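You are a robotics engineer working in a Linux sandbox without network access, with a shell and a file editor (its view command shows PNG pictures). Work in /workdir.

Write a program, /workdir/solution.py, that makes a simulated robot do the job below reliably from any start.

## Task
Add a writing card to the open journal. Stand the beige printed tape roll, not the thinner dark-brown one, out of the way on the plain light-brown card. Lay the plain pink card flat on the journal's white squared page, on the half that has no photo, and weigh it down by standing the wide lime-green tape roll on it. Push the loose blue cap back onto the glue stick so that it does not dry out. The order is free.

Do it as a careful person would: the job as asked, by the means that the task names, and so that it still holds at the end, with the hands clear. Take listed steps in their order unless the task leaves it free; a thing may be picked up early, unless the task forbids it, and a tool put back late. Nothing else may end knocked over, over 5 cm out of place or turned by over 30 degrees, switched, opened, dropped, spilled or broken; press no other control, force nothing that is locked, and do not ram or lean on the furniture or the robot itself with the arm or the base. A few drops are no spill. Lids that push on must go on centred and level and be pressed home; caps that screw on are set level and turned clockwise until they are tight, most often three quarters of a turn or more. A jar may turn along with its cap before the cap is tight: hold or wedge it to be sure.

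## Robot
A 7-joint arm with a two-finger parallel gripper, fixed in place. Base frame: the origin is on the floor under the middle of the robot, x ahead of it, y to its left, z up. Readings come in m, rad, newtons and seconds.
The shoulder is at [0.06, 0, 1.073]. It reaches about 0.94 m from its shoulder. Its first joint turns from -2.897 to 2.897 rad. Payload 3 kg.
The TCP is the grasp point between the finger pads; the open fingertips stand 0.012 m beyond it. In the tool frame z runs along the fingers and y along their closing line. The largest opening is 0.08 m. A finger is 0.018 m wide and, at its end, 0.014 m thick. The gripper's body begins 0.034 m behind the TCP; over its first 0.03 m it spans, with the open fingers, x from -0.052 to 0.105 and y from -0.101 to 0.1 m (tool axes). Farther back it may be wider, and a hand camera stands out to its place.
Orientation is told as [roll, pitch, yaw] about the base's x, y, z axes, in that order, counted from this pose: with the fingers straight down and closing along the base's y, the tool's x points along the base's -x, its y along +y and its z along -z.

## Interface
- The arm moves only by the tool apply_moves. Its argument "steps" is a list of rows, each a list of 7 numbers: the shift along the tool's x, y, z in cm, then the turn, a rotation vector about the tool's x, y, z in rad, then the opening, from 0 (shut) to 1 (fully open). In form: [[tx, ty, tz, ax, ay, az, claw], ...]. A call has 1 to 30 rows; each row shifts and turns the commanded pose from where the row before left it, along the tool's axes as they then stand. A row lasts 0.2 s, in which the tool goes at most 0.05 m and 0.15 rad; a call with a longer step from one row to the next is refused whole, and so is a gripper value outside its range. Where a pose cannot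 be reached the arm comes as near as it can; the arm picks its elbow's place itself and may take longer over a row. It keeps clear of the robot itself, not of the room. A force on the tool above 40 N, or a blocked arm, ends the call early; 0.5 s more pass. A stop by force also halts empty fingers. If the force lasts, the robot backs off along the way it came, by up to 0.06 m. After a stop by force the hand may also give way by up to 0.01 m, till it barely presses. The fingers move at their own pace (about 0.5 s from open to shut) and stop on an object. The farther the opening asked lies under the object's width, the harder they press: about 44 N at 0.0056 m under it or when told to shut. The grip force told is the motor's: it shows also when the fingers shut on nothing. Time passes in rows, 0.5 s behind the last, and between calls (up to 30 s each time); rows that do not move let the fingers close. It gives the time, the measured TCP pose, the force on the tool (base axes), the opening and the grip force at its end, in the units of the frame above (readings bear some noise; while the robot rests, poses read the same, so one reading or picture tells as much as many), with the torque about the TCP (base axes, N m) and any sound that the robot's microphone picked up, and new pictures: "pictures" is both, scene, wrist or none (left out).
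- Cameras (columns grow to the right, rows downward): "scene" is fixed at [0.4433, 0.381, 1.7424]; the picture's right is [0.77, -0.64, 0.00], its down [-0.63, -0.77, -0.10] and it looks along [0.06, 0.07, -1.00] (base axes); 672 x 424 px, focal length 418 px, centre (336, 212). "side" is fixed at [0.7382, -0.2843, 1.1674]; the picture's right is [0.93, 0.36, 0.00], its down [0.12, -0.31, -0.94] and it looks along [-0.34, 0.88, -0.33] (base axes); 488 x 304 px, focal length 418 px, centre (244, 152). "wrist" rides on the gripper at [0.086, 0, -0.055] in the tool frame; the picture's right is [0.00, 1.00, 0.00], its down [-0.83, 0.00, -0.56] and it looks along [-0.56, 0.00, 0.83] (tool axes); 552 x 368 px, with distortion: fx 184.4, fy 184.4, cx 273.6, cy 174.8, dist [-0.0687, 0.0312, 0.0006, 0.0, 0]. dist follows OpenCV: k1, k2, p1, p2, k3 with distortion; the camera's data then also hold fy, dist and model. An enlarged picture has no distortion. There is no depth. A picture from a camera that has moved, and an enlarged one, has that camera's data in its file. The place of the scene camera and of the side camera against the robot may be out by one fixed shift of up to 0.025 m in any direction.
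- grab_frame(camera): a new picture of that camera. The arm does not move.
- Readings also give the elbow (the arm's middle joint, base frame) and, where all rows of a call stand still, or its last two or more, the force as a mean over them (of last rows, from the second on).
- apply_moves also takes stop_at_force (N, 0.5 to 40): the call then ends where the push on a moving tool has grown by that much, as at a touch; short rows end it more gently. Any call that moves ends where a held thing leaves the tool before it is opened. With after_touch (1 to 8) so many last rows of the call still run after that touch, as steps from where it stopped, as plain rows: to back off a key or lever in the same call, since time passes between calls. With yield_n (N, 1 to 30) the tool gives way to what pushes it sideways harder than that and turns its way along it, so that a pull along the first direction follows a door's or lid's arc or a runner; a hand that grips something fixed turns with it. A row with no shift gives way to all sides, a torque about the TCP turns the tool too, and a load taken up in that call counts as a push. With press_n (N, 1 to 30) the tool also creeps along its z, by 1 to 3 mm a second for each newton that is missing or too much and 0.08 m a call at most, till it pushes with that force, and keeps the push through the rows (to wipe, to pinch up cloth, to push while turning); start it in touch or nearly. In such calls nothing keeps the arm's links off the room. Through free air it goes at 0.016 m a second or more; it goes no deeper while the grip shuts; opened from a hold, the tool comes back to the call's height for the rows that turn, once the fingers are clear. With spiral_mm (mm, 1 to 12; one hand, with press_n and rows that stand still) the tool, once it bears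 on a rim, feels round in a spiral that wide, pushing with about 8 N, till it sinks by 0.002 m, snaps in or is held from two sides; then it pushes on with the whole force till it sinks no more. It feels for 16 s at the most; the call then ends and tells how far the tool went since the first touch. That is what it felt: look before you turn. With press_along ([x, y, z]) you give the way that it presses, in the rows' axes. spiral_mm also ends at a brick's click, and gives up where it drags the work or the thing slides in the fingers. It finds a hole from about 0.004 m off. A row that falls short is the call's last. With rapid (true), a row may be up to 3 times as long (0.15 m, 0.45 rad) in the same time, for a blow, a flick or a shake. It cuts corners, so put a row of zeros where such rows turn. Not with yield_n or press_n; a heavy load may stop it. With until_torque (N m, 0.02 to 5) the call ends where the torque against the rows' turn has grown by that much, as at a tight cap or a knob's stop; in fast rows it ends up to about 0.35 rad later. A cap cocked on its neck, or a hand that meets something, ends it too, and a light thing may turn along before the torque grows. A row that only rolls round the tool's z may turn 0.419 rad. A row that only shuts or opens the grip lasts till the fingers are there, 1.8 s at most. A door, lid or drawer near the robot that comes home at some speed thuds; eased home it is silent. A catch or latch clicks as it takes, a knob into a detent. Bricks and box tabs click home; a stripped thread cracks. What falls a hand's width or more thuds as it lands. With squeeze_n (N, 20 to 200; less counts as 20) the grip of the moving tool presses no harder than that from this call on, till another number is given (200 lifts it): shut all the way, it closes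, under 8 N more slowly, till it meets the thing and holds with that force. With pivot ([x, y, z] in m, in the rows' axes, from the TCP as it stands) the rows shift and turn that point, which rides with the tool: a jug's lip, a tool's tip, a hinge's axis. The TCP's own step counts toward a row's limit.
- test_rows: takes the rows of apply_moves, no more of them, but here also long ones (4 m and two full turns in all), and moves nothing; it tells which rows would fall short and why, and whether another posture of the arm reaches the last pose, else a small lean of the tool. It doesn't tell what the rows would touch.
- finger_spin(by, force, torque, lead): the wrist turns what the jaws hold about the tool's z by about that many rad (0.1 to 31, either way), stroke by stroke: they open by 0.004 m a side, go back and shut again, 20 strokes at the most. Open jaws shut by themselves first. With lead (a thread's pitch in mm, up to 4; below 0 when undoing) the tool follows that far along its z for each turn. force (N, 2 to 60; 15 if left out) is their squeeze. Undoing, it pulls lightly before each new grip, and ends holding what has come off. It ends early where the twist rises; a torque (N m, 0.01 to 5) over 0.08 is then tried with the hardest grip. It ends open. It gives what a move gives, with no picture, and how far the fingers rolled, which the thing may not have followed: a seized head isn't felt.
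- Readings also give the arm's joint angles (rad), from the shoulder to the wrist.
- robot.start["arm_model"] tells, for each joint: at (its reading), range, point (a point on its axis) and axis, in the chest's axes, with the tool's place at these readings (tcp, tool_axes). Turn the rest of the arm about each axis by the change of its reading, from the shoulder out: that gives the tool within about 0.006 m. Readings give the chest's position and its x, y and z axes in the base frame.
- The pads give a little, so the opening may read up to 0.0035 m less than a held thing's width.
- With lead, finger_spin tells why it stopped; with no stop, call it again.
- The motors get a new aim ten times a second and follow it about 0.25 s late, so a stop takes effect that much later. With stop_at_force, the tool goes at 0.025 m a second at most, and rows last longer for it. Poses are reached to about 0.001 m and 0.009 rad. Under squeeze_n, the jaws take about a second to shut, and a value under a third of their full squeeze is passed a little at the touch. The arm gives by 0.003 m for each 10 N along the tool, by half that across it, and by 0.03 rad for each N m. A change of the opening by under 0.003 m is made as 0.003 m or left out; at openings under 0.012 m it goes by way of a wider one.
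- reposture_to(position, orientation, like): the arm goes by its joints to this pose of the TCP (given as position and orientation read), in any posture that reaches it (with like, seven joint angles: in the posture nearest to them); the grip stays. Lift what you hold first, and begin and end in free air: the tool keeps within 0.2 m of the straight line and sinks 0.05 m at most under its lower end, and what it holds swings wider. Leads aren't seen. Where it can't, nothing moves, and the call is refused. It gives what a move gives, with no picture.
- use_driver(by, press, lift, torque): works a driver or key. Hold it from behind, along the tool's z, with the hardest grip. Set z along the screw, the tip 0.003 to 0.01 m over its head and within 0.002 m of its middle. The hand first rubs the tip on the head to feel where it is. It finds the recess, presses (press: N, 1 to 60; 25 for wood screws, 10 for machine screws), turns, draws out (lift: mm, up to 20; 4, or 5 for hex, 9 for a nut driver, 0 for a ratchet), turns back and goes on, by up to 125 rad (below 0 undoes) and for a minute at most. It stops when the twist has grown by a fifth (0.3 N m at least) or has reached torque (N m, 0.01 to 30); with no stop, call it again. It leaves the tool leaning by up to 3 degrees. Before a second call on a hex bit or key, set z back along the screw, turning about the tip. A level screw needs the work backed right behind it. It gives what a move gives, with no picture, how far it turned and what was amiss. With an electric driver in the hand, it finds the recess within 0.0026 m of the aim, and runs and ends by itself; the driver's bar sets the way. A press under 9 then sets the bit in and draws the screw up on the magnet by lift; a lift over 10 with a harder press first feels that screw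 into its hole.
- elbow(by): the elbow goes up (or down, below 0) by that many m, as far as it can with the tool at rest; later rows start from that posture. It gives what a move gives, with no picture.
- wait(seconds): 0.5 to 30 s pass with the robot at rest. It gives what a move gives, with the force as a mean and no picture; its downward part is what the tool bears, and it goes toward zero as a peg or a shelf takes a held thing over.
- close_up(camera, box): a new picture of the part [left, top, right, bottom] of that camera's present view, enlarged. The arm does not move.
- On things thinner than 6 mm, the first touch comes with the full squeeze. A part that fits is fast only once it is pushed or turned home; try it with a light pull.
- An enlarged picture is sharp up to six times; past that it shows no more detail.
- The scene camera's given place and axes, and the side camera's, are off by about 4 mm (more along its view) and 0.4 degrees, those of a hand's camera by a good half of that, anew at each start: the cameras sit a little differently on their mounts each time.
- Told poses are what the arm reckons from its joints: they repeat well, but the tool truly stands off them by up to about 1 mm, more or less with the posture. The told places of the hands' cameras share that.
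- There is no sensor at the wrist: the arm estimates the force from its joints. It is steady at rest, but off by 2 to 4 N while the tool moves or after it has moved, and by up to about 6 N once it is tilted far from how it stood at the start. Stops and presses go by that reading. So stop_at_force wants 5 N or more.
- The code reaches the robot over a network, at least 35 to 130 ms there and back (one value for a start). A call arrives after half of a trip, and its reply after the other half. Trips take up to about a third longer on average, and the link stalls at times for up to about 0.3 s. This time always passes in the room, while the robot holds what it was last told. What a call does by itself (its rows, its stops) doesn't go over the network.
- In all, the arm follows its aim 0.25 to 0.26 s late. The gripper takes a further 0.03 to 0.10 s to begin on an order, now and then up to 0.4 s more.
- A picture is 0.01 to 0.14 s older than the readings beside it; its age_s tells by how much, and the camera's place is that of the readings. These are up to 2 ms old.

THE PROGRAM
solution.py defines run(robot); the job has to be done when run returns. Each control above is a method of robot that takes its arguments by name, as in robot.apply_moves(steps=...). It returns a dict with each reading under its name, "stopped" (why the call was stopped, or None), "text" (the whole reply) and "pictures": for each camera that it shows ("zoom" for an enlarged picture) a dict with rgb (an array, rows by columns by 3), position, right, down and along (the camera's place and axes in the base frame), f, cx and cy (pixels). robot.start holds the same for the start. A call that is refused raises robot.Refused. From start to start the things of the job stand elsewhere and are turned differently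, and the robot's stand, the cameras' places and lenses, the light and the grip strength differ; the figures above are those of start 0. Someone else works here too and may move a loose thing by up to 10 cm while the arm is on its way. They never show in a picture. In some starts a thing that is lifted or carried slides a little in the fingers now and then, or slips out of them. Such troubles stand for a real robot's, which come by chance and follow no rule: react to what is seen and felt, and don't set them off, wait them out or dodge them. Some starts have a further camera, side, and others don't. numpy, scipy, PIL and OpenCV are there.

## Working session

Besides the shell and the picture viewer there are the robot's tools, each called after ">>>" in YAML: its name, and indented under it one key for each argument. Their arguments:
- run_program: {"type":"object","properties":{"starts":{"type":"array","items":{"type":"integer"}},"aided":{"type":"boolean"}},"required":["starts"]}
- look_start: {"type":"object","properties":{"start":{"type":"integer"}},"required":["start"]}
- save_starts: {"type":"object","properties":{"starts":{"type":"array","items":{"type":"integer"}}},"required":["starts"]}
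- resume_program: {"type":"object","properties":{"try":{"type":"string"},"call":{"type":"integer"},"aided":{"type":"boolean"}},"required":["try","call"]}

Start 0 reads:
clock: 0.0
position: [0.4264, 0.1715, 1.0806]
orientation: [0.0, 0.0, 0.0]
contact_force: [0.0, 0.0, 0.0]
moment: [0.0, 0.0, 0.0]
grip_width: 0.0799
finger_force: 0.0
joint angles: [0.436, -0.445, 0.002, 2.501, 0.0, 1.086, 0.438]
elbow: [0.0038, -0.026, 1.394]
chest position: [0.0, 0.0, 1.073]
chest axes: [[1.0, 0.0, 0.0], [0.0, 1.0, 0.0], [0.0, 0.0, 1.0]]
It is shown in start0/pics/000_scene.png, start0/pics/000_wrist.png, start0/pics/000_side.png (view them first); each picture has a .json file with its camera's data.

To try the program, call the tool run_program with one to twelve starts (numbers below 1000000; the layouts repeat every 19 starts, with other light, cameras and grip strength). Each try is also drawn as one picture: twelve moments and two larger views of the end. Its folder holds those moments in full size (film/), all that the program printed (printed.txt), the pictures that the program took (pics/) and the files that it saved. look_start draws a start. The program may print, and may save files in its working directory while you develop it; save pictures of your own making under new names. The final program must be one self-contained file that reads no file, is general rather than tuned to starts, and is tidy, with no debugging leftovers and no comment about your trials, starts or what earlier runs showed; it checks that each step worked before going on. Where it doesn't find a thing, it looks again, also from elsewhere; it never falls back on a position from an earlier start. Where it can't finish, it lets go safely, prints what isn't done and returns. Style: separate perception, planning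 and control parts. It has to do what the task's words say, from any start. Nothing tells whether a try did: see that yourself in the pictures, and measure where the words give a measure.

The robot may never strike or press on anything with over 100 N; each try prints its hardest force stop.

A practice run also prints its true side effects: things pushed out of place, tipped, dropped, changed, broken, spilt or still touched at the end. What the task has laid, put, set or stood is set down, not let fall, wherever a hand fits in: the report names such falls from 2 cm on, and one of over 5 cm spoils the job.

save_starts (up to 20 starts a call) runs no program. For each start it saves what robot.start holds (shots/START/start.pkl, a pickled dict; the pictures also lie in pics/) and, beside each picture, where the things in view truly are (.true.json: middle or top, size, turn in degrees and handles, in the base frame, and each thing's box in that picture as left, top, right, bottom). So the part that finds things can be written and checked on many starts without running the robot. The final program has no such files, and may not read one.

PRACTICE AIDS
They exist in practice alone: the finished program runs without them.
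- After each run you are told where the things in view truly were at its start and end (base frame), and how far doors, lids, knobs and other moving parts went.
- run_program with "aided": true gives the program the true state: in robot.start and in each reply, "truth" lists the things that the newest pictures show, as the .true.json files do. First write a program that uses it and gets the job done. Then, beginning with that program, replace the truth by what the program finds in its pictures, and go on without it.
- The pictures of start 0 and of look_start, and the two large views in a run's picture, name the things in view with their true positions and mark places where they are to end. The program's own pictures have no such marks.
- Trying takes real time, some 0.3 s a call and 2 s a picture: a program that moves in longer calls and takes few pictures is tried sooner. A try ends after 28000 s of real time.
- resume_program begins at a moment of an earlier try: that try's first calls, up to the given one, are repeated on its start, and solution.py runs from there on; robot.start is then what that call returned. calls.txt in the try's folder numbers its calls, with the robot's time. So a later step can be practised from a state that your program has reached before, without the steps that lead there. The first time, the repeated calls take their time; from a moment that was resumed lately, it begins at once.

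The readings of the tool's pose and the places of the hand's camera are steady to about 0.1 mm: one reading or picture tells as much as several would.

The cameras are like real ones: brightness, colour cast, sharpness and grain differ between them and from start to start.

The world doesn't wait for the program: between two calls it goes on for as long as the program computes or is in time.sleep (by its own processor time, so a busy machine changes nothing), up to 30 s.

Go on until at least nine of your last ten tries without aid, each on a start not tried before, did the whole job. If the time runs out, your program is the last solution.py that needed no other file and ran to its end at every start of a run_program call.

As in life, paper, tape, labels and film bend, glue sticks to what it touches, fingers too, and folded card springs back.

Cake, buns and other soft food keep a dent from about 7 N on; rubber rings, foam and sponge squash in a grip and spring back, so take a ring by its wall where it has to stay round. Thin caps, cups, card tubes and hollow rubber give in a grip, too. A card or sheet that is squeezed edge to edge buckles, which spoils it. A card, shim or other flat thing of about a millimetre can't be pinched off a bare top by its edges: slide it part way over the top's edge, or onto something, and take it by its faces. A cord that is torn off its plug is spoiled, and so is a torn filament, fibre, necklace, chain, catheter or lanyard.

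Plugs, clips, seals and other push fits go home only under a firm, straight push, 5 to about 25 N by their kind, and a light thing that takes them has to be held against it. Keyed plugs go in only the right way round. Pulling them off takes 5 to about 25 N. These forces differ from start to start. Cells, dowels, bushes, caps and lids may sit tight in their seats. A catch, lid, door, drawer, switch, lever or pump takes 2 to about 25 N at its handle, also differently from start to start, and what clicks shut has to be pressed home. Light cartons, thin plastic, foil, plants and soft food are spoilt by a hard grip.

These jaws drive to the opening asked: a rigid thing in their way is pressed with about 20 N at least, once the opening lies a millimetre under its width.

```bash
cd /workdir; ls -laR . | head -50; for f in start0/pics/*.json; do echo $f; cat $f; echo; done; nproc; free -g; python3 -c "import cv2, numpy, scipy; print(cv2.__version__, numpy.__version__, scipy.__version__)"; pip list 2>/dev/null
```

```text
.:
total 16
drwxr-xr-x  4 agent agent 4096 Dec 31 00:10 .
drwxr-xr-x 22 root  root  4096 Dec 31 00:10 ..
drwxr-xr-x  2 agent agent 4096 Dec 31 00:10 pics
drwxr-xr-x  3 agent agent 4096 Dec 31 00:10 start0

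./pics:
total 8
drwxr-xr-x 2 agent agent 4096 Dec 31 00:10 .
drwxr-xr-x 4 agent agent 4096 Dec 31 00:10 ..

./start0:
total 12
drwxr-xr-x 3 agent agent 4096 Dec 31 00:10 .
drwxr-xr-x 4 agent agent 4096 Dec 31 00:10 ..
drwxr-xr-x 2 agent agent 4096 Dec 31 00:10 pics

./start0/pics:
total 864
drwxr-xr-x 2 agent agent   4096 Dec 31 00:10 .
drwxr-xr-x 3 agent agent   4096 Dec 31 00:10 ..
-rw-r--r-- 1 agent agent    195 Jan  1  1970 000_scene.json
-rw-r--r-- 1 agent agent 400661 Jan  1  1970 000_scene.png
-rw-r--r-- 1 agent agent    197 Jan  1  1970 000_side.json
-rw-r--r-- 1 agent agent 217022 Jan  1  1970 000_side.png
-rw-r--r-- 1 agent agent    268 Jan  1  1970 000_wrist.json
-rw-r--r-- 1 agent agent 243336 Jan  1  1970 000_wrist.png
start0/pics/000_scene.json
{"position": [0.4433, 0.381, 1.7424], "right": [0.772, -0.6356, 0.0], "down": [-0.6326, -0.7684, -0.0971], "along": [0.0617, 0.075, -0.9953], "f": 417.8, "cx": 336.0, "cy": 212.0, "age_s": 0.106}
start0/pics/000_side.json
{"position": [0.7382, -0.2843, 1.1674], "right": [0.9348, 0.3551, 0.0], "down": [0.1176, -0.3096, -0.9436], "along": [-0.335, 0.8821, -0.3312], "f": 417.6, "cx": 244.0, "cy": 152.0, "age_s": 0.046}
start0/pics/000_wrist.json
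{"position": [0.34, 0.1723, 1.1351], "right": [0.0015, 1.0, -0.0009], "down": [0.8272, -0.0008, 0.562], "along": [0.562, -0.0015, -0.8272], "f": 184.4, "cx": 273.6, "cy": 174.8, "fy": 184.4, "dist": [-0.0687, 0.0312, 0.0006, 0.0, 0], "model": "radial", "age_s": 0.024}
2
               total        used        free      shared  buff/cache   available
Mem:               3           0           3           0           0           3
Swap:              0           0           0
4.12.0 2.3.5 1.16.1
```

View /workdir/start0/pics/000_scene.png

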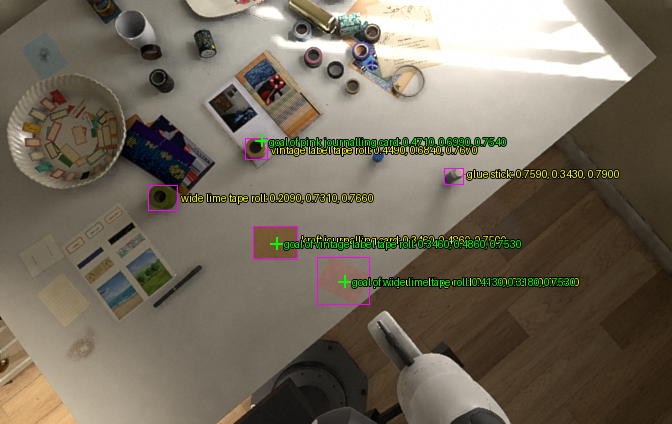

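View /workdir/start0/pics/000_wrist.png

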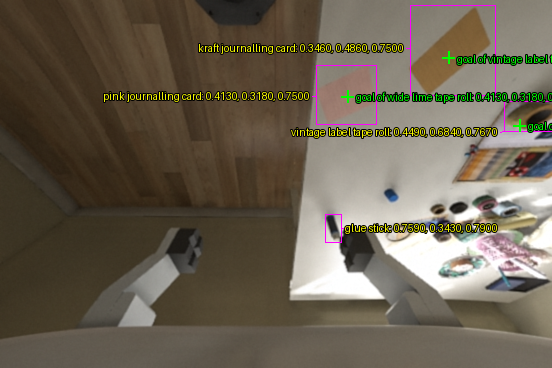

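View /workdir/start0/pics/000_side.png

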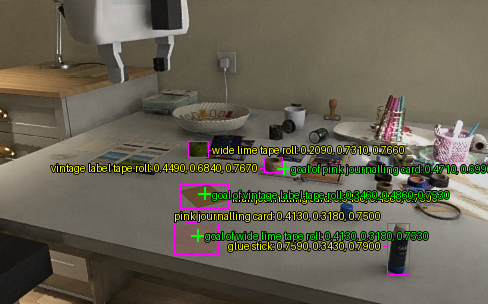

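>>> save_starts:
  starts: [0,1,2,3,4,5,6,7,8,9,10,11,12,13,14,15,16,17,18]

```text
shots/0: start.pkl, pics/000_scene.true.json, pics/000_wrist.true.json, pics/000_side.true.json
shots/1: start.pkl, pics/000_scene.true.json, pics/000_wrist.true.json, pics/000_side.true.json
shots/2: start.pkl, pics/000_scene.true.json, pics/000_wrist.true.json, pics/000_side.true.json
shots/3: start.pkl, pics/000_scene.true.json, pics/000_wrist.true.json, pics/000_side.true.json
shots/4: start.pkl, pics/000_scene.true.json, pics/000_wrist.true.json, pics/000_side.true.json
shots/5: start.pkl, pics/000_scene.true.json, pics/000_wrist.true.json, pics/000_side.true.json
shots/6: start.pkl, pics/000_scene.true.json, pics/000_wrist.true.json, pics/000_side.true.json
shots/7: start.pkl, pics/000_scene.true.json, pics/000_wrist.true.json, pics/000_side.true.json
shots/8: start.pkl, pics/000_scene.true.json, pics/000_wrist.true.json, pics/000_side.true.json
shots/9: start.pkl, pics/000_scene.true.json, pics/000_wrist.true.json, pics/000_side.true.json
shots/10: start.pkl, pics/000_scene.true.json, pics/000_wrist.true.json, pics/000_side.true.json
shots/11: start.pkl, pics/000_scene.true.json, pics/000_wrist.true.json, pics/000_side.true.json
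shots/12: start.pkl, pics/000_scene.true.json, pics/000_wrist.true.json, pics/000_side.true.json
shots/13: start.pkl, pics/000_scene.true.json, pics/000_wrist.true.json, pics/000_side.true.json
shots/14: start.pkl, pics/000_scene.true.json, pics/000_wrist.true.json, pics/000_side.true.json
shots/15: start.pkl, pics/000_scene.true.json, pics/000_wrist.true.json, pics/000_side.true.json
shots/16: start.pkl, pics/000_scene.true.json, pics/000_wrist.true.json, pics/000_side.true.json
shots/17: start.pkl, pics/000_scene.true.json, pics/000_wrist.true.json, pics/000_side.true.json
shots/18: start.pkl, pics/000_scene.true.json, pics/000_wrist.true.json, pics/000_side.true.json
```

```bash
cd /workdir; ls -R shots/0; for f in shots/0/pics/*.true.json; do echo $f; cat $f; echo; done; python3 -c "
import pickle
d=pickle.load(open('shots/0/start.pkl','rb'))
for k,v in d.items():
    if k=='pictures':
        for c,p in v.items(): print(c,{a:(b if a!='rgb' else b.shape) for a,b in p.items()})
    else: print(k,repr(v))
"
```

```text
shots/0:
pics
start.pkl

shots/0/pics:
000_scene.json
000_scene.png
000_scene.true.json
000_side.json
000_side.png
000_side.true.json
000_wrist.json
000_wrist.png
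000_wrist.true.json
shots/0/pics/000_scene.true.json
{"time_s": 0.0, "things": [{"name": "vintage label tape roll", "centre": [0.449, 0.684, 0.767], "size": [0.046, 0.046, 0.025], "yaw": -25.0, "tilt": 0, "foot_top_z": [0.754, 0.779], "box": [245, 138, 267, 159]}, {"name": "kraft journalling card", "centre": [0.346, 0.486, 0.75], "size": [0.076, 0.102, 0.0], "yaw": 51.0, "tilt": 0, "foot_top_z": [0.75, 0.75], "box": [253, 226, 297, 259]}, {"name": "pink journalling card", "centre": [0.413, 0.318, 0.75], "size": [0.076, 0.102, 0.0], "yaw": -154.0, "tilt": 0, "foot_top_z": [0.75, 0.75], "box": [317, 257, 369, 304]}, {"name": "squared page lower half", "top": [0.471, 0.699, 0.754], "size": [0.09, 0.094], "yaw": 2.0}, {"name": "wide lime tape roll", "centre": [0.209, 0.731, 0.766], "size": [0.055, 0.055, 0.032], "yaw": 157.0, "tilt": 0, "foot_top_z": [0.75, 0.783], "box": [148, 185, 177, 210]}, {"name": "glue stick", "centre": [0.759, 0.343, 0.79], "size": [0.026, 0.026, 0.081], "yaw": 45.0, "tilt": 0, "foot_top_z": [0.75, 0.831], "box": [444, 168, 463, 184]}]}
shots/0/pics/000_side.true.json
{"time_s": 0.0, "things": [{"name": "vintage label tape roll", "centre": [0.449, 0.684, 0.767], "size": [0.046, 0.046, 0.025], "yaw": -25.0, "tilt": 0, "foot_top_z": [0.754, 0.779], "box": [264, 157, 282, 172]}, {"name": "kraft journalling card", "centre": [0.346, 0.486, 0.75], "size": [0.076, 0.102, 0.0], "yaw": 51.0, "tilt": 0, "foot_top_z": [0.75, 0.75], "box": [180, 184, 228, 208]}, {"name": "pink journalling card", "centre": [0.413, 0.318, 0.75], "size": [0.076, 0.102, 0.0], "yaw": -154.0, "tilt": 0, "foot_top_z": [0.75, 0.75], "box": [174, 223, 218, 254]}, {"name": "squared page lower half", "top": [0.471, 0.699, 0.754], "size": [0.09, 0.094], "yaw": 2.0}, {"name": "wide lime tape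 roll", "centre": [0.209, 0.731, 0.766], "size": [0.055, 0.055, 0.032], "yaw": 157.0, "tilt": 0, "foot_top_z": [0.75, 0.783], "box": [188, 141, 208, 157]}, {"name": "glue stick", "centre": [0.759, 0.343, 0.79], "size": [0.026, 0.026, 0.081], "yaw": 45.0, "tilt": 0, "foot_top_z": [0.75, 0.831], "box": [387, 223, 409, 274]}]}
shots/0/pics/000_wrist.true.json
{"time_s": 0.0, "things": [{"name": "vintage label tape roll", "centre": [0.449, 0.684, 0.767], "size": [0.046, 0.046, 0.025], "yaw": -25.0, "tilt": 0, "foot_top_z": [0.754, 0.779], "box": [504, 101, 561, 131]}, {"name": "kraft journalling card", "centre": [0.346, 0.486, 0.75], "size": [0.076, 0.102, 0.0], "yaw": 51.0, "tilt": 0, "foot_top_z": [0.75, 0.75], "box": [410, 5, 495, 95]}, {"name": "pink journalling card", "centre": [0.413, 0.318, 0.75], "size": [0.076, 0.102, 0.0], "yaw": -154.0, "tilt": 0, "foot_top_z": [0.75, 0.75], "box": [316, 65, 376, 124]}, {"name": "squared page lower half", "top": [0.471, 0.699, 0.754], "size": [0.09, 0.094], "yaw": 2.0}, {"name": "wide lime tape roll", "centre": [0.209, 0.731, 0.766], "size": [0.055, 0.055, 0.032], "yaw": 157.0, "tilt": 0, "foot_top_z": [0.75, 0.783]}, {"name": "glue stick", "centre": [0.759, 0.343, 0.79], "size": [0.026, 0.026, 0.081], "yaw": 45.0, "tilt": 0, "foot_top_z": [0.75, 0.831], "box": [325, 214, 341, 242]}]}
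stopped None
text 'clock: 0.0\nposition: [0.4264, 0.1715, 1.0806]\norientation: [0.0, 0.0, 0.0]\ncontact_force: [0.0, 0.0, 0.0]\nmoment: [0.0, 0.0, 0.0]\ngrip_width: 0.0799\nfinger_force: 0.0\njoint angles: [0.436, -0.445, 0.002, 2.501, 0.0, 1.086, 0.438]\nelbow: [0.0038, -0.026, 1.394]\nchest position: [0.0, 0.0, 1.073]\nchest axes: [[1.0, 0.0, 0.0], [0.0, 1.0, 0.0], [0.0, 0.0, 1.0]]'
clock 0.0
position [0.4264, 0.1715, 1.0806]
orientation [0.0, 0.0, 0.0]
contact_force [0.0, 0.0, 0.0]
moment [0.0, 0.0, 0.0]
grip_width 0.0799
finger_force 0.0
joint angles [0.436, -0.445, 0.002, 2.501, 0.0, 1.086, 0.438]
elbow [0.0038, -0.026, 1.394]
chest position [0.0, 0.0, 1.073]
chest axes [[1.0, 0.0, 0.0], [0.0, 1.0, 0.0], [0.0, 0.0, 1.0]]
scene {'position': array([0.4433, 0.381 , 1.7424]), 'right': array([ 0.772 , -0.6356,  0.    ]), 'down': array([-0.6326, -0.7684, -0.0971]), 'along': array([ 0.0617,  0.075 , -0.9953]), 'f': 417.8, 'cx': 336.0, 'cy': 212.0, 'age_s': 0.106, 'rgb': (424, 672, 3)}
wrist {'position': array([0.34  , 0.1723, 1.1351]), 'right': array([ 1.5e-03,  1.0e+00, -9.0e-04]), 'down': array([ 8.272e-01, -8.000e-04,  5.620e-01]), 'along': array([ 0.562 , -0.0015, -0.8272]), 'f': 184.4, 'cx': 273.6, 'cy': 174.8, 'fy': 184.4, 'dist': array([-0.0687,  0.0312,  0.0006,  0.    ,  0.    ]), 'model': 'radial', 'age_s': 0.024, 'rgb': (368, 552, 3)}
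side {'position': array([ 0.7382, -0.2843,  1.1674]), 'right': array([0.9348, 0.3551, 0.    ]), 'down': array([ 0.1176, -0.3096, -0.9436]), 'along': array([-0.335 ,  0.8821, -0.3312]), 'f': 417.6, 'cx': 244.0, 'cy': 152.0, 'age_s': 0.046, 'rgb': (304, 488, 3)}
arm_model {'at': [0.43668, -0.44506, 0.00157, 2.50106, 0.00087, 1.08594, 0.43843], 'range': [[-2.86234, 2.86234], [-1.72788, 1.72788], [-2.86234, 2.86234], [0.10472, 3.03687], [-2.86234, 2.86234], [-0.57596, 3.12414], [-3.64774, 2.07694]], 'point': [[0.06, 0.0, 0.0], [0.06, 0.0, 0.0], [-0.0633, -0.0575, 0.2852], [0.0042, -0.0259, 0.3207], [0.3466, 0.1344, 0.2146], [0.3466, 0.1344, 0.2146], [0.4263, 0.1717, 0.1075]], 'axis': [[0.0, 0.0, 1.0], [-0.423, 0.9062, 0.0], [-0.39, -0.1821, 0.9026], [-0.4242, 0.9055, -0.0007], [0.8011, 0.375, -0.4665], [-0.4239, 0.9057, 0.0], [-0.0005, -0.0002, -1.0]], 'slides': [False, False, False, False, False, False, False], 'tcp': [0.4262, 0.1717, 0.0075], 'tool_axes': [[-1.0, 0.0007, 0.0005], [0.0007, 1.0, -0.0002], [-0.0005, -0.0002, -1.0]]}
```

```bash
cd /workdir; cat > summ.py <<'E'
import pickle, json, numpy as np
for s in range(19):
    d=pickle.load(open(f'shots/{s}/start.pkl','rb'))
    print('---',s,d['position'],d['orientation'],d['chest position'],d['joint angles'])
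    for c in ('scene','side','wrist'):
        if c in d['pictures']:
            p=d['pictures'][c]; print('  ',c,p['position'],p['along'],p['right'],p['f'],p['cx'],p['cy'],p['rgb'].shape,p.get('dist'))
    t=json.load(open(f'shots/{s}/pics/000_scene.true.json'))
    for th in t['things']:
        print('     ',th['name'],th.get('centre',th.get('top')),th['size'],th['yaw'],th.get('tilt'),th.get('foot_top_z'))
E
python3 summ.py
```

```text
--- 0 [0.4264, 0.1715, 1.0806] [0.0, 0.0, 0.0] [0.0, 0.0, 1.073] [0.436, -0.445, 0.002, 2.501, 0.0, 1.086, 0.438]
   scene [0.4433 0.381  1.7424] [ 0.0617  0.075  -0.9953] [ 0.772  -0.6356  0.    ] 417.8 336.0 212.0 (424, 672, 3) None
   side [ 0.7382 -0.2843  1.1674] [-0.335   0.8821 -0.3312] [0.9348 0.3551 0.    ] 417.6 244.0 152.0 (304, 488, 3) None
   wrist [0.34   0.1723 1.1351] [ 0.562  -0.0015 -0.8272] [ 1.5e-03  1.0e+00 -9.0e-04] 184.4 273.6 174.8 (368, 552, 3) [-0.0687  0.0312  0.0006  0.      0.    ]
      vintage label tape roll [0.449, 0.684, 0.767] [0.046, 0.046, 0.025] -25.0 0 [0.754, 0.779]
      kraft journalling card [0.346, 0.486, 0.75] [0.076, 0.102, 0.0] 51.0 0 [0.75, 0.75]
      pink journalling card [0.413, 0.318, 0.75] [0.076, 0.102, 0.0] -154.0 0 [0.75, 0.75]
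      squared page lower half [0.471, 0.699, 0.754] [0.09, 0.094] 2.0 None None
      wide lime tape roll [0.209, 0.731, 0.766] [0.055, 0.055, 0.032] 157.0 0 [0.75, 0.783]
      glue stick [0.759, 0.343, 0.79] [0.026, 0.026, 0.081] 45.0 0 [0.75, 0.831]
--- 1 [0.1813, 0.3934, 1.0556] [0.0, 0.0, 0.0] [-0.0001, 0.0001, 1.0731] [1.258, -0.396, 0.012, 2.525, 0.007, 1.012, 1.267]
   scene [0.5923 0.5623 1.7175] [-0.2134 -0.1603 -0.9637] [-0.6005  0.7996  0.    ] 515.1 336.0 212.0 (424, 672, 3) None
   side [0.7061 1.1915 1.239 ] [-0.2963 -0.8308 -0.4712] [-0.9419  0.3359  0.    ] 411.2 244.0 152.0 (304, 488, 3) None
   wrist [0.0948 0.3937 1.1106] [ 5.617e-01 -4.000e-04 -8.273e-01] [0.0022 1.     0.001 ] 184.4 273.6 174.8 (368, 552, 3) [-0.0687  0.0312  0.0006  0.      0.    ]
      vintage label tape roll [0.451, 0.713, 0.767] [0.046, 0.046, 0.025] -31.0 0 [0.754, 0.779]
      kraft journalling card [0.327, 0.509, 0.75] [0.076, 0.102, 0.0] -103.0 0 [0.75, 0.75]
      pink journalling card [0.363, 0.333, 0.75] [0.076, 0.102, 0.0] -77.0 0 [0.75, 0.75]
      squared page lower half [0.471, 0.699, 0.754] [0.09, 0.094] 2.0 None None
      wide lime tape roll [0.209, 0.731, 0.766] [0.055, 0.055, 0.032] 157.0 0 [0.75, 0.783]
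      glue stick [0.757, 0.387, 0.79] [0.026, 0.026, 0.081] 154.0 0 [0.75, 0.831]
      pen cap [0.16, 0.549, 0.756] [0.011, 0.011, 0.039] 2.0 90 [0.75, 0.761]
      black journal pen [0.106, 0.547, 0.755] [0.01, 0.01, 0.132] 2.0 90 [0.75, 0.761]
      meadow sticker photo [0.077, 0.616, 0.751] [0.07, 0.09, 0.0] 0.0 0 [0.751, 0.752]
      beach sticker photo [-0.007, 0.616, 0.751] [0.07, 0.09, 0.0] 0.0 0 [0.751, 0.752]
      floral washi strip [0.08, 0.692, 0.751] [0.07, 0.02, 0.0] 1.0 0 [0.751, 0.751]
      sticker liner board [0.035, 0.68, 0.751] [0.17, 0.225, 0.001] 0.0 0 [0.75, 0.751]
--- 2 [0.1333, -0.4896, 1.0917] [0.0, 0.0, 0.0] [0.0, 0.0, 1.0729] [-1.368, -0.173, -0.052, 2.211, -0.01, 1.101, -1.415]
   scene [ 0.4076 -0.5049  1.7629] [-0.1337  0.0743 -0.9882] [0.4859 0.874  0.    ] 385.4 336.0 212.0 (424, 672, 3) None
   side [-0.3375 -0.8774  1.0602] [ 0.8104  0.5442 -0.2172] [ 0.5575 -0.8302  0.    ] 417.6 244.0 152.0 (304, 488, 3) None
   wrist [ 0.0483 -0.4899  1.1465] [ 5.633e-01  5.000e-04 -8.263e-01] [-6.e-04  1.e+00  1.e-04] 184.4 273.6 174.8 (368, 552, 3) [-0.0687  0.0312  0.0006  0.      0.    ]
      vintage label tape roll [0.649, -0.458, 0.767] [0.046, 0.046, 0.025] 104.0 0 [0.754, 0.779]
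      kraft journalling card [0.313, -0.299, 0.75] [0.076, 0.102, 0.0] 146.0 0 [0.75, 0.75]
      pink journalling card [0.264, -0.472, 0.75] [0.076, 0.102, 0.0] 48.0 0 [0.75, 0.75]
      squared page lower half [0.649, -0.471, 0.754] [0.09, 0.094] -88.0 None None
      wide lime tape roll [0.681, -0.209, 0.766] [0.055, 0.055, 0.032] 67.0 0 [0.75, 0.783]
      glue stick [0.209, -0.78, 0.79] [0.026, 0.026, 0.081] 90.0 0 [0.75, 0.831]
--- 3 [0.3479, 0.4389, 1.0307] [0.0, 0.0, 0.0] [-0.0001, -0.0001, 1.0731] [0.99, -0.024, 0.002, 2.206, 0.0, 0.958, 0.99]
   scene [0.5218 0.1471 1.8262] [ 0.04   0.049 -0.998] [ 0.7747 -0.6323  0.    ] 433.5 336.0 212.0 (424, 672, 3) None
   side [0.4903 1.0642 1.2846] [-0.0859 -0.8469 -0.5248] [-0.9949  0.1009  0.    ] 315.8 244.0 152.0 (304, 488, 3) None
   wrist [0.2619 0.4376 1.0856] [ 0.5617 -0.0009 -0.8273] [ 1.1e-03  1.0e+00 -3.0e-04] 184.4 273.6 174.8 (368, 552, 3) [-0.0687  0.0312  0.0006  0.      0.    ]
      vintage label tape roll [0.631, 0.505, 0.767] [0.046, 0.046, 0.025] -54.0 0 [0.754, 0.779]
      kraft journalling card [0.302, 0.394, 0.75] [0.076, 0.102, 0.0] 59.0 0 [0.75, 0.75]
      pink journalling card [0.405, 0.268, 0.75] [0.076, 0.102, 0.0] 140.0 0 [0.75, 0.75]
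      squared page lower half [0.651, 0.48, 0.754] [0.09, 0.094] -43.0 None None
      wide lime tape roll [0.488, 0.687, 0.766] [0.055, 0.055, 0.032] 112.0 0 [0.75, 0.783]
      glue stick [0.774, -0.098, 0.79] [0.026, 0.026, 0.081] 30.0 0 [0.75, 0.831]
      pen cap [0.324, 0.594, 0.756] [0.011, 0.011, 0.039] -43.0 90 [0.75, 0.761]
      black journal pen [0.285, 0.63, 0.755] [0.01, 0.01, 0.132] -43.0 90 [0.75, 0.761]
      meadow sticker photo [0.313, 0.699, 0.751] [0.07, 0.09, 0.0] -45.0 0 [0.751, 0.752]
      floral washi strip [0.369, 0.751, 0.751] [0.07, 0.02, 0.0] -44.0 0 [0.751, 0.751]
      beach sticker photo [0.254, 0.759, 0.751] [0.07, 0.09, 0.0] -45.0 0 [0.751, 0.752]
      sticker liner board [0.329, 0.774, 0.751] [0.17, 0.225, 0.001] -45.0 0 [0.75, 0.751]
      star washi strip [0.395, 0.776, 0.751] [0.07, 0.016, 0.0] -46.0 0 [0.751, 0.751]
      navy paper sleeve [0.599, 0.678, 0.752] [0.09, 0.178, 0.003] -36.0 0 [0.75, 0.755]Traceback (most recent call last):
  File "/workdir/summ.py", line 10, in <module>
    print('     ',th['name'],th.get('centre',th.get('top')),th['size'],th['yaw'],th.get('tilt'),th.get('foot_top_z'))
                                                            ~~^^^^^^^^
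KeyError: 'size'
```

```bash
cd /workdir; cat > summ.py <<'E'
import pickle, json, numpy as np
main=['vintage label tape roll','kraft journalling card','pink journalling card','squared page lower half','wide lime tape roll','glue stick']
allnames={}
for s in range(19):
    d=pickle.load(open(f'shots/{s}/start.pkl','rb'))
    print('---',s,d['position'],d['orientation'])
    for c in ('scene',):
        if c in d['pictures']:
            p=d['pictures'][c]; print('  ',c,p['position'],p['along'],p['f'],list(d['pictures']))
    t=json.load(open(f'shots/{s}/pics/000_scene.true.json'))
    for th in t['things']:
        allnames.setdefault(th['name'],(s,th))
        if th['name'] in main or 'glue' in th['name']:
            print('     ',th['name'][:12],th.get('centre',th.get('top')),th.get('yaw'),th.get('box'))
for k,v in allnames.items(): print(v)
E
python3 summ.py
```

```text
--- 0 [0.4264, 0.1715, 1.0806] [0.0, 0.0, 0.0]
   scene [0.4433 0.381  1.7424] [ 0.0617  0.075  -0.9953] 417.8 ['scene', 'wrist', 'side']
      vintage labe [0.449, 0.684, 0.767] -25.0 [245, 138, 267, 159]
      kraft journa [0.346, 0.486, 0.75] 51.0 [253, 226, 297, 259]
      pink journal [0.413, 0.318, 0.75] -154.0 [317, 257, 369, 304]
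      squared page [0.471, 0.699, 0.754] 2.0 None
      wide lime ta [0.209, 0.731, 0.766] 157.0 [148, 185, 177, 210]
      glue stick [0.759, 0.343, 0.79] 45.0 [444, 168, 463, 184]
--- 1 [0.1813, 0.3934, 1.0556] [0.0, 0.0, 0.0]
   scene [0.5923 0.5623 1.7175] [-0.2134 -0.1603 -0.9637] 515.1 ['scene', 'wrist', 'side']
      vintage labe [0.451, 0.713, 0.767] -31.0 [433, 326, 462, 354]
      kraft journa [0.327, 0.509, 0.75] -103.0 [360, 191, 425, 252]
      pink journal [0.363, 0.333, 0.75] -77.0 [280, 154, 336, 213]
      squared page [0.471, 0.699, 0.754] 2.0 None
      wide lime ta [0.209, 0.731, 0.766] 157.0 [510, 222, 545, 255]
      glue stick [0.757, 0.387, 0.79] 154.0 [178, 362, 204, 379]
--- 2 [0.1333, -0.4896, 1.0917] [0.0, 0.0, 0.0]
   scene [ 0.4076 -0.5049  1.7629] [-0.1337  0.0743 -0.9882] 385.4 ['scene', 'wrist', 'side']
      vintage labe [0.649, -0.458, 0.767] 104.0 [391, 339, 412, 360]
      kraft journa [0.313, -0.299, 0.75] 146.0 [367, 185, 407, 217]
      pink journal [0.264, -0.472, 0.75] 48.0 [302, 195, 339, 239]
      squared page [0.649, -0.471, 0.754] -88.0 None
      wide lime ta [0.681, -0.209, 0.766] 67.0 [481, 298, 508, 322]
      glue stick [0.209, -0.78, 0.79] 90.0 [190, 250, 211, 261]
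--- 3 [0.3479, 0.4389, 1.0307] [0.0, 0.0, 0.0]
   scene [0.5218 0.1471 1.8262] [ 0.04   0.049 -0.998] 433.5 ['scene', 'wrist', 'side']
      vintage labe [0.631, 0.505, 0.767] -54.0 [265, 88, 285, 110]
      kraft journa [0.302, 0.394, 0.75] 59.0 [179, 201, 222, 238]
      pink journal [0.405, 0.268, 0.75] 140.0 [249, 211, 281, 254]
      squared page [0.651, 0.48, 0.754] -43.0 None
      wide lime ta [0.488, 0.687, 0.766] 112.0 [169, 66, 196, 93]
      glue stick [0.774, -0.098, 0.79] 30.0 [473, 246, 494, 258]
--- 4 [0.3819, 0.3772, 1.0961] [0.0, 0.002, 0.0]
   scene [0.4386 0.7803 2.0578] [ 0.0064 -0.2908 -0.9568] 582.5 ['scene', 'wrist', 'side']
      vintage labe [0.485, 0.699, 0.767] 112.0 [302, 343, 324, 366]
      kraft journa [0.322, 0.464, 0.75] 156.0 [364, 225, 412, 277]
      pink journal [0.44, 0.406, 0.75] 154.0 [313, 200, 361, 251]
      squared page [0.471, 0.699, 0.754] 2.0 None
      wide lime ta [0.209, 0.731, 0.766] 157.0 [429, 359, 458, 387]
      glue stick [0.726, 0.291, 0.79] -9.0 [205, 160, 222, 181]
      glue cap [0.66, 0.49, 0.764] 0.0 [231, 251, 245, 265]
--- 5 [0.2384, 0.4104, 1.073] [0.0, 0.0, 0.0]
   scene [0.2218 0.7042 1.6838] [ 0.1419 -0.3258 -0.9347] 372.6 ['scene', 'wrist', 'side']
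      vintage labe [0.412, 0.708, 0.767] -35.0 [247, 312, 269, 334]
      kraft journa [0.241, 0.489, 0.75] -21.0 [338, 244, 387, 293]
      pink journal [0.383, 0.389, 0.75] 48.0 [306, 190, 348, 234]
      squared page [0.421, 0.699, 0.754] 2.0 None
      wide lime ta [0.159, 0.731, 0.766] 157.0 [343, 367, 369, 396]
      glue stick [0.632, 0.278, 0.79] -156.0 [253, 125, 267, 148]
--- 6 [0.3787, -0.0962, 1.0296] [-0.002, -0.002, 0.002]
   scene [ 0.2791 -0.2762  1.7006] [ 0.1183 -0.1061 -0.9873] 437.0 ['scene', 'wrist', 'side']
      vintage labe [0.671, -0.399, 0.767] -7.0 [246, 97, 269, 121]
      kraft journa [0.431, -0.242, 0.75] 106.0 [247, 211, 304, 264]
      pink journal [0.32, -0.307, 0.75] 177.0 [303, 228, 361, 284]
      squared page [0.649, -0.421, 0.754] -88.0 None
      wide lime ta [0.681, -0.159, 0.766] 67.0 [155, 162, 186, 190]
      glue stick [0.296, -0.636, 0.79] -10.0 [444, 149, 465, 170]
--- 7 [0.4735, -0.0156, 1.0183] [0.002, -0.004, -0.001]
   scene [ 0.256  -0.1777  1.7029] [ 0.1344 -0.2742 -0.9522] 445.9 ['scene', 'wrist', 'side']
      vintage labe [0.667, -0.455, 0.767] -166.0 [214, 150, 237, 173]
      kraft journa [0.362, -0.337, 0.75] -72.0 [296, 248, 348, 288]
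      pink journal [0.342, -0.545, 0.75] -39.0 [344, 168, 398, 213]
      squared page [0.649, -0.471, 0.754] -88.0 None
      wide lime ta [0.681, -0.209, 0.766] 67.0 [145, 240, 176, 268]
      glue stick [0.243, -0.613, 0.79] -158.0 [418, 165, 435, 188]
--- 8 [0.0874, -0.4348, 1.0631] [0.0, 0.0, 0.0]
   scene [ 0.6392 -0.3052  1.6748] [-0.2632 -0.0894 -0.9606] 431.7 ['scene', 'wrist', 'side']
      vintage labe [0.645, -0.479, 0.767] -175.0 [239, 299, 264, 323]
      kraft journa [0.431, -0.295, 0.75] -37.0 [343, 214, 398, 271]
      pink journal [0.348, -0.492, 0.75] 73.0 [270, 155, 323, 207]
      squared page [0.649, -0.471, 0.754] -88.0 None
      wide lime ta [0.681, -0.209, 0.766] 67.0 [360, 359, 390, 391]
      glue stick [0.253, -0.621, 0.79] -94.0 [247, 106, 264, 133]
--- 9 [0.35, 0.2408, 1.1041] [0.0, 0.0, 0.0]
   scene [0.7361 0.5179 1.7793] [-0.2894 -0.2606 -0.921 ] 461.5 ['scene', 'wrist', 'side']
      vintage labe [0.598, 0.552, 0.767] 152.0 [380, 349, 403, 374]
      kraft journa [0.228, 0.457, 0.75] -107.0 [432, 192, 485, 236]
      pink journal [0.327, 0.315, 0.75] 86.0 [360, 182, 411, 229]
      squared page [0.58, 0.55, 0.754] -43.0 None
      wide lime ta [0.417, 0.758, 0.766] 112.0 [508, 349, 541, 378]
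      glue stick [0.637, -0.063, 0.79] -111.0 [168, 177, 188, 200]
      glue cap [0.566, 0.269, 0.764] -45.0 [296, 254, 308, 269]
--- 10 [0.4397, 0.2263, 1.1008] [-0.003, -0.003, 0.009]
   scene [0.4319 0.3764 1.7232] [-0.0759  0.0713 -0.9946] 518.5 ['scene', 'wrist', 'side']
      vintage labe [0.48, 0.678, 0.767] -7.0 [458, 160, 486, 187]
      kraft journa [0.286, 0.458, 0.75] 129.0 [284, 157, 343, 204]
      pink journal [0.415, 0.345, 0.75] -33.0 [286, 247, 347, 297]
      squared page [0.471, 0.699, 0.754] 2.0 None
      wide lime ta [0.209, 0.731, 0.766] 157.0 [376, 34, 406, 69]
      glue stick [0.579, 0.323, 0.79] -175.0 [362, 339, 380, 361]
--- 11 [0.4767, 0.176, 1.0362] [0.0, 0.0, 0.0]
   scene [0.5552 0.4422 1.7498] [-0.2078 -0.0868 -0.9743] 453.6 ['scene', 'wrist', 'side']
      vintage labe [0.44, 0.679, 0.767] 4.0 [446, 304, 472, 327]
      kraft journa [0.243, 0.448, 0.75] -141.0 [362, 170, 415, 213]
      pink journal [0.354, 0.379, 0.75] -8.0 [312, 199, 369, 250]
      squared page [0.421, 0.699, 0.754] 2.0 None
      wide lime ta [0.159, 0.731, 0.766] 157.0 [508, 190, 539, 218]
      glue stick [0.725, 0.286, 0.79] -111.0 [214, 364, 235, 382]
      glue cap [0.61, 0.49, 0.764] 0.0 [336, 351, 349, 365]
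--- 12 [0.126, 0.3671, 1.0819] [-0.002, 0.002, -0.002]
   scene [0.4638 0.3388 1.6975] [-0.176   0.1205 -0.977 ] 582.5 ['scene', 'wrist', 'side']
      vintage labe [0.4, 0.698, 0.767] -172.0 [475, 163, 508, 195]
      kraft journa [0.258, 0.447, 0.75] -95.0 [280, 161, 349, 234]
      pink journal [0.352, 0.417, 0.75] 179.0 [293, 218, 371, 291]
      squared page [0.421, 0.699, 0.754] 2.0 None
      wide lime ta [0.159, 0.731, 0.766] 157.0 [402, 37, 437, 75]
      glue stick [0.53, 0.357, 0.79] 154.0 [357, 362, 377, 382]
--- 13 [0.4067, -0.3028, 1.0643] [0.002, -0.002, -0.005]
   scene [ 0.7377 -0.4126  1.6517] [-0.3371  0.1142 -0.9345] 443.0 ['scene', 'wrist', 'side']
      vintage labe [0.689, -0.349, 0.767] 79.0 [345, 333, 371, 359]
      kraft journa [0.44, -0.197, 0.75] 116.0 [357, 183, 414, 236]
      pink journal [0.314, -0.337, 0.75] 58.0 [283, 154, 328, 201]
      squared page [0.699, -0.371, 0.754] -88.0 None
      wide lime ta [0.731, -0.109, 0.766] 67.0 [467, 311, 501, 342]
      glue stick [0.404, -0.423, 0.79] 107.0 [269, 207, 286, 231]
      glue cap [0.49, -0.56, 0.764] -90.0 [216, 274, 232, 290]
--- 14 [0.2226, -0.4032, 1.0955] [0.0, 0.0, 0.002]
   scene [ 0.508  -0.438   1.7363] [-0.1476  0.1336 -0.98  ] 510.8 ['scene', 'wrist', 'side']
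      vintage labe [0.65, -0.347, 0.767] 35.0 [419, 326, 447, 352]
      kraft journa [0.45, -0.229, 0.75] -52.0 [374, 195, 431, 241]
      pink journal [0.307, -0.284, 0.75] 82.0 [303, 153, 362, 214]
      squared page [0.649, -0.371, 0.754] -88.0 None
      wide lime ta [0.681, -0.109, 0.766] 67.0 [518, 248, 554, 279]
      glue stick [0.244, -0.561, 0.79] 52.0 [186, 242, 210, 261]
      glue cap [0.44, -0.56, 0.764] -90.0 [261, 324, 277, 339]
--- 15 [0.3873, 0.1243, 1.0437] [0.0, 0.0, 0.0]
   scene [0.2569 0.5802 1.7143] [ 0.0139 -0.1533 -0.9881] 456.9 ['scene', 'wrist', 'side']
      vintage labe [0.347, 0.706, 0.767] 72.0 [277, 334, 302, 360]
      kraft journa [0.216, 0.392, 0.75] 165.0 [344, 169, 393, 225]
      pink journal [0.338, 0.32, 0.75] 124.0 [285, 133, 343, 185]
      squared page [0.371, 0.699, 0.754] 2.0 None
      wide lime ta [0.109, 0.731, 0.766] 157.0 [396, 355, 427, 388]
      glue stick [0.508, 0.406, 0.79] -173.0 [215, 179, 236, 198]
--- 16 [0.4044, 0.2679, 1.0989] [0.0, 0.0, 0.0]
   scene [0.415 0.605 1.764] [ 0.0312 -0.2026 -0.9788] 411.8 ['scene', 'wrist', 'side']
      vintage labe [0.427, 0.702, 0.767] -28.0 [313, 334, 334, 356]
      kraft journa [0.247, 0.372, 0.75] 46.0 [393, 193, 442, 243]
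      pink journal [0.36, 0.333, 0.75] -172.0 [359, 176, 390, 216]
      squared page [0.421, 0.699, 0.754] 2.0 None
      wide lime ta [0.159, 0.731, 0.766] 157.0 [426, 363, 454, 392]
      glue stick [0.708, 0.338, 0.79] -61.0 [225, 163, 242, 182]
      glue cap [0.61, 0.49, 0.764] 0.0 [256, 235, 269, 247]
--- 17 [0.0219, -0.406, 1.0553] [0.0, 0.0, -0.002]
   scene [ 0.5348 -0.3508  1.7424] [-0.2219 -0.0158 -0.9749] 392.5 ['scene', 'wrist', 'side']
      vintage labe [0.64, -0.478, 0.767] -143.0 [265, 330, 286, 351]
      kraft journa [0.35, -0.303, 0.75] 45.0 [334, 203, 383, 250]
      pink journal [0.262, -0.461, 0.75] -179.0 [280, 173, 321, 203]
      squared page [0.649, -0.471, 0.754] -88.0 None
      wide lime ta [0.681, -0.209, 0.766] 67.0 [377, 356, 403, 383]
      glue stick [0.254, -0.764, 0.79] -97.0 [169, 162, 190, 180]
--- 18 [-0.0123, 0.4788, 1.0471] [0.0, 0.0, 0.0]
   scene [0.482  0.364  1.7556] [-0.0119  0.0949 -0.9954] 420.3 ['scene', 'wrist', 'side']
      vintage labe [0.398, 0.695, 0.767] -103.0 [310, 96, 329, 118]
      kraft journa [0.282, 0.497, 0.75] -90.0 [239, 165, 285, 201]
      pink journal [0.407, 0.449, 0.75] 159.0 [287, 184, 334, 235]
      squared page [0.421, 0.699, 0.754] 2.0 None
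      wide lime ta [0.159, 0.731, 0.766] 157.0 [211, 67, 237, 94]
      glue stick [0.758, 0.347, 0.79] 161.0 [447, 264, 467, 277]
(0, {'name': 'vintage label tape roll', 'centre': [0.449, 0.684, 0.767], 'size': [0.046, 0.046, 0.025], 'yaw': -25.0, 'tilt': 0, 'foot_top_z': [0.754, 0.779], 'box': [245, 138, 267, 159]})
(0, {'name': 'kraft journalling card', 'centre': [0.346, 0.486, 0.75], 'size': [0.076, 0.102, 0.0], 'yaw': 51.0, 'tilt': 0, 'foot_top_z': [0.75, 0.75], 'box': [253, 226, 297, 259]})
(0, {'name': 'pink journalling card', 'centre': [0.413, 0.318, 0.75], 'size': [0.076, 0.102, 0.0], 'yaw': -154.0, 'tilt': 0, 'foot_top_z': [0.75, 0.75], 'box': [317, 257, 369, 304]})
(0, {'name': 'squared page lower half', 'top': [0.471, 0.699, 0.754], 'size': [0.09, 0.094], 'yaw': 2.0})
(0, {'name': 'wide lime tape roll', 'centre': [0.209, 0.731, 0.766], 'size': [0.055, 0.055, 0.032], 'yaw': 157.0, 'tilt': 0, 'foot_top_z': [0.75, 0.783], 'box': [148, 185, 177, 210]})
(0, {'name': 'glue stick', 'centre': [0.759, 0.343, 0.79], 'size': [0.026, 0.026, 0.081], 'yaw': 45.0, 'tilt': 0, 'foot_top_z': [0.75, 0.831], 'box': [444, 168, 463, 184]})
(1, {'name': 'pen cap', 'centre': [0.16, 0.549, 0.756], 'size': [0.011, 0.011, 0.039], 'yaw': 2.0, 'tilt': 90, 'foot_top_z': [0.75, 0.761], 'box': [452, 156, 466, 175]})
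(1, {'name': 'black journal pen', 'centre': [0.106, 0.547, 0.755], 'size': [0.01, 0.01, 0.132], 'yaw': 2.0, 'tilt': 90, 'foot_top_z': [0.75, 0.761], 'box': [462, 119, 491, 159]})
(1, {'name': 'meadow sticker photo', 'centre': [0.077, 0.616, 0.751], 'size': [0.07, 0.09, 0.0], 'yaw': 0.0, 'tilt': 0, 'foot_top_z': [0.751, 0.752], 'box': [481, 129, 538, 181]})
(1, {'name': 'beach sticker photo', 'centre': [-0.007, 0.616, 0.751], 'size': [0.07, 0.09, 0.0], 'yaw': 0.0, 'tilt': 0, 'foot_top_z': [0.751, 0.752], 'box': [503, 98, 560, 148]})
(1, {'name': 'floral washi strip', 'centre': [0.08, 0.692, 0.751], 'size': [0.07, 0.02, 0.0], 'yaw': 1.0, 'tilt': 0, 'foot_top_z': [0.751, 0.751], 'box': [529, 161, 555, 193]})
(1, {'name': 'sticker liner board', 'centre': [0.035, 0.68, 0.751], 'size': [0.17, 0.225, 0.001], 'yaw': 0.0, 'tilt': 0, 'foot_top_z': [0.75, 0.751], 'box': [478, 96, 618, 222]})
(3, {'name': 'star washi strip', 'centre': [0.395, 0.776, 0.751], 'size': [0.07, 0.016, 0.0], 'yaw': -46.0, 'tilt': 0, 'foot_top_z': [0.751, 0.751], 'box': [119, 73, 148, 83]})
(3, {'name': 'navy paper sleeve', 'centre': [0.599, 0.678, 0.752], 'size': [0.09, 0.178, 0.003], 'yaw': -36.0, 'tilt': 0, 'foot_top_z': [0.75, 0.755], 'box': [205, 21, 242, 93]})
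(3, {'name': 'squared page', 'centre': [0.69, 0.519, 0.754], 'handles': [[0.623, 0.514, 0.754]], 'moves': 'turns', 'axis': [-0.68, -0.73, 0.0], 'pivot': [0.728, 0.484, 0.756], 'now': 180.0, 'shut_open': [0.0, 180.0], 'box': [268, 39, 314, 124]})
(3, {'name': 'journal front cover', 'centre': [0.689, 0.52, 0.752], 'handles': [[0.654, 0.553, 0.753]], 'moves': 'turns', 'axis': [-0.68, -0.73, 0.0], 'pivot': [0.728, 0.484, 0.756], 'now': 180.0, 'shut_open': [0.0, 180.0], 'box': [266, 39, 314, 124]})
(4, {'name': 'glue cap', 'centre': [0.66, 0.49, 0.764], 'size': [0.026, 0.027, 0.028], 'yaw': 0.0, 'tilt': 0, 'foot_top_z': [0.75, 0.778], 'box': [231, 251, 245, 265]})
(6, {'name': 'vintage washi strip', 'centre': [0.642, 0.06, 0.751], 'size': [0.07, 0.025, 0.0], 'yaw': -88.0, 'tilt': 0, 'foot_top_z': [0.751, 0.751], 'box': [88, 243, 120, 273]})
(6, {'name': 'navy washi strip', 'centre': [0.678, 0.06, 0.751], 'size': [0.07, 0.013, 0.0], 'yaw': -90.0, 'tilt': 0, 'foot_top_z': [0.751, 0.751], 'box': [79, 233, 109, 258]})
(6, {'name': 'word sticker', 'centre': [0.724, -0.04, 0.751], 'size': [0.044, 0.02, 0.0], 'yaw': -90.0, 'tilt': 0, 'foot_top_z': [0.751, 0.751], 'box': [107, 190, 128, 208]})
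(7, {'name': 'cream journalling card', 'centre': [0.64, 0.115, 0.75], 'size': [0.076, 0.102, 0.0], 'yaw': -86.0, 'tilt': 0, 'foot_top_z': [0.75, 0.75]})
(13, {'name': 'bead page marker', 'centre': [0.642, -0.421, 0.755], 'moves': 'turns', 'axis': [-0.51, -0.86, 0.0], 'pivot': [0.649, -0.425, 0.755], 'now': 0.4, 'shut_open': [-100.0, 100.0], 'box': [311, 328, 317, 340]})
```

```bash
cd /workdir; mkdir -p view; cat > mont.py <<'E'
import pickle, cv2, numpy as np
def load(s): return pickle.load(open(f'shots/{s}/start.pkl','rb'))
for k,grp in enumerate([range(0,6),range(6,12),range(12,18)]):
    ims=[]
    for s in grp:
        im=load(s)['pictures']['scene']['rgb'][:,:,::-1].copy()
        cv2.putText(im,str(s),(5,25),0,0.9,(0,255,255),2)
        ims.append(im)
    cv2.imwrite(f'view/scene_m{k}.png',np.vstack([np.hstack(ims[i:i+2]) for i in (0,2,4)]))
E
python3 mont.py
```

```text
(no output)
```

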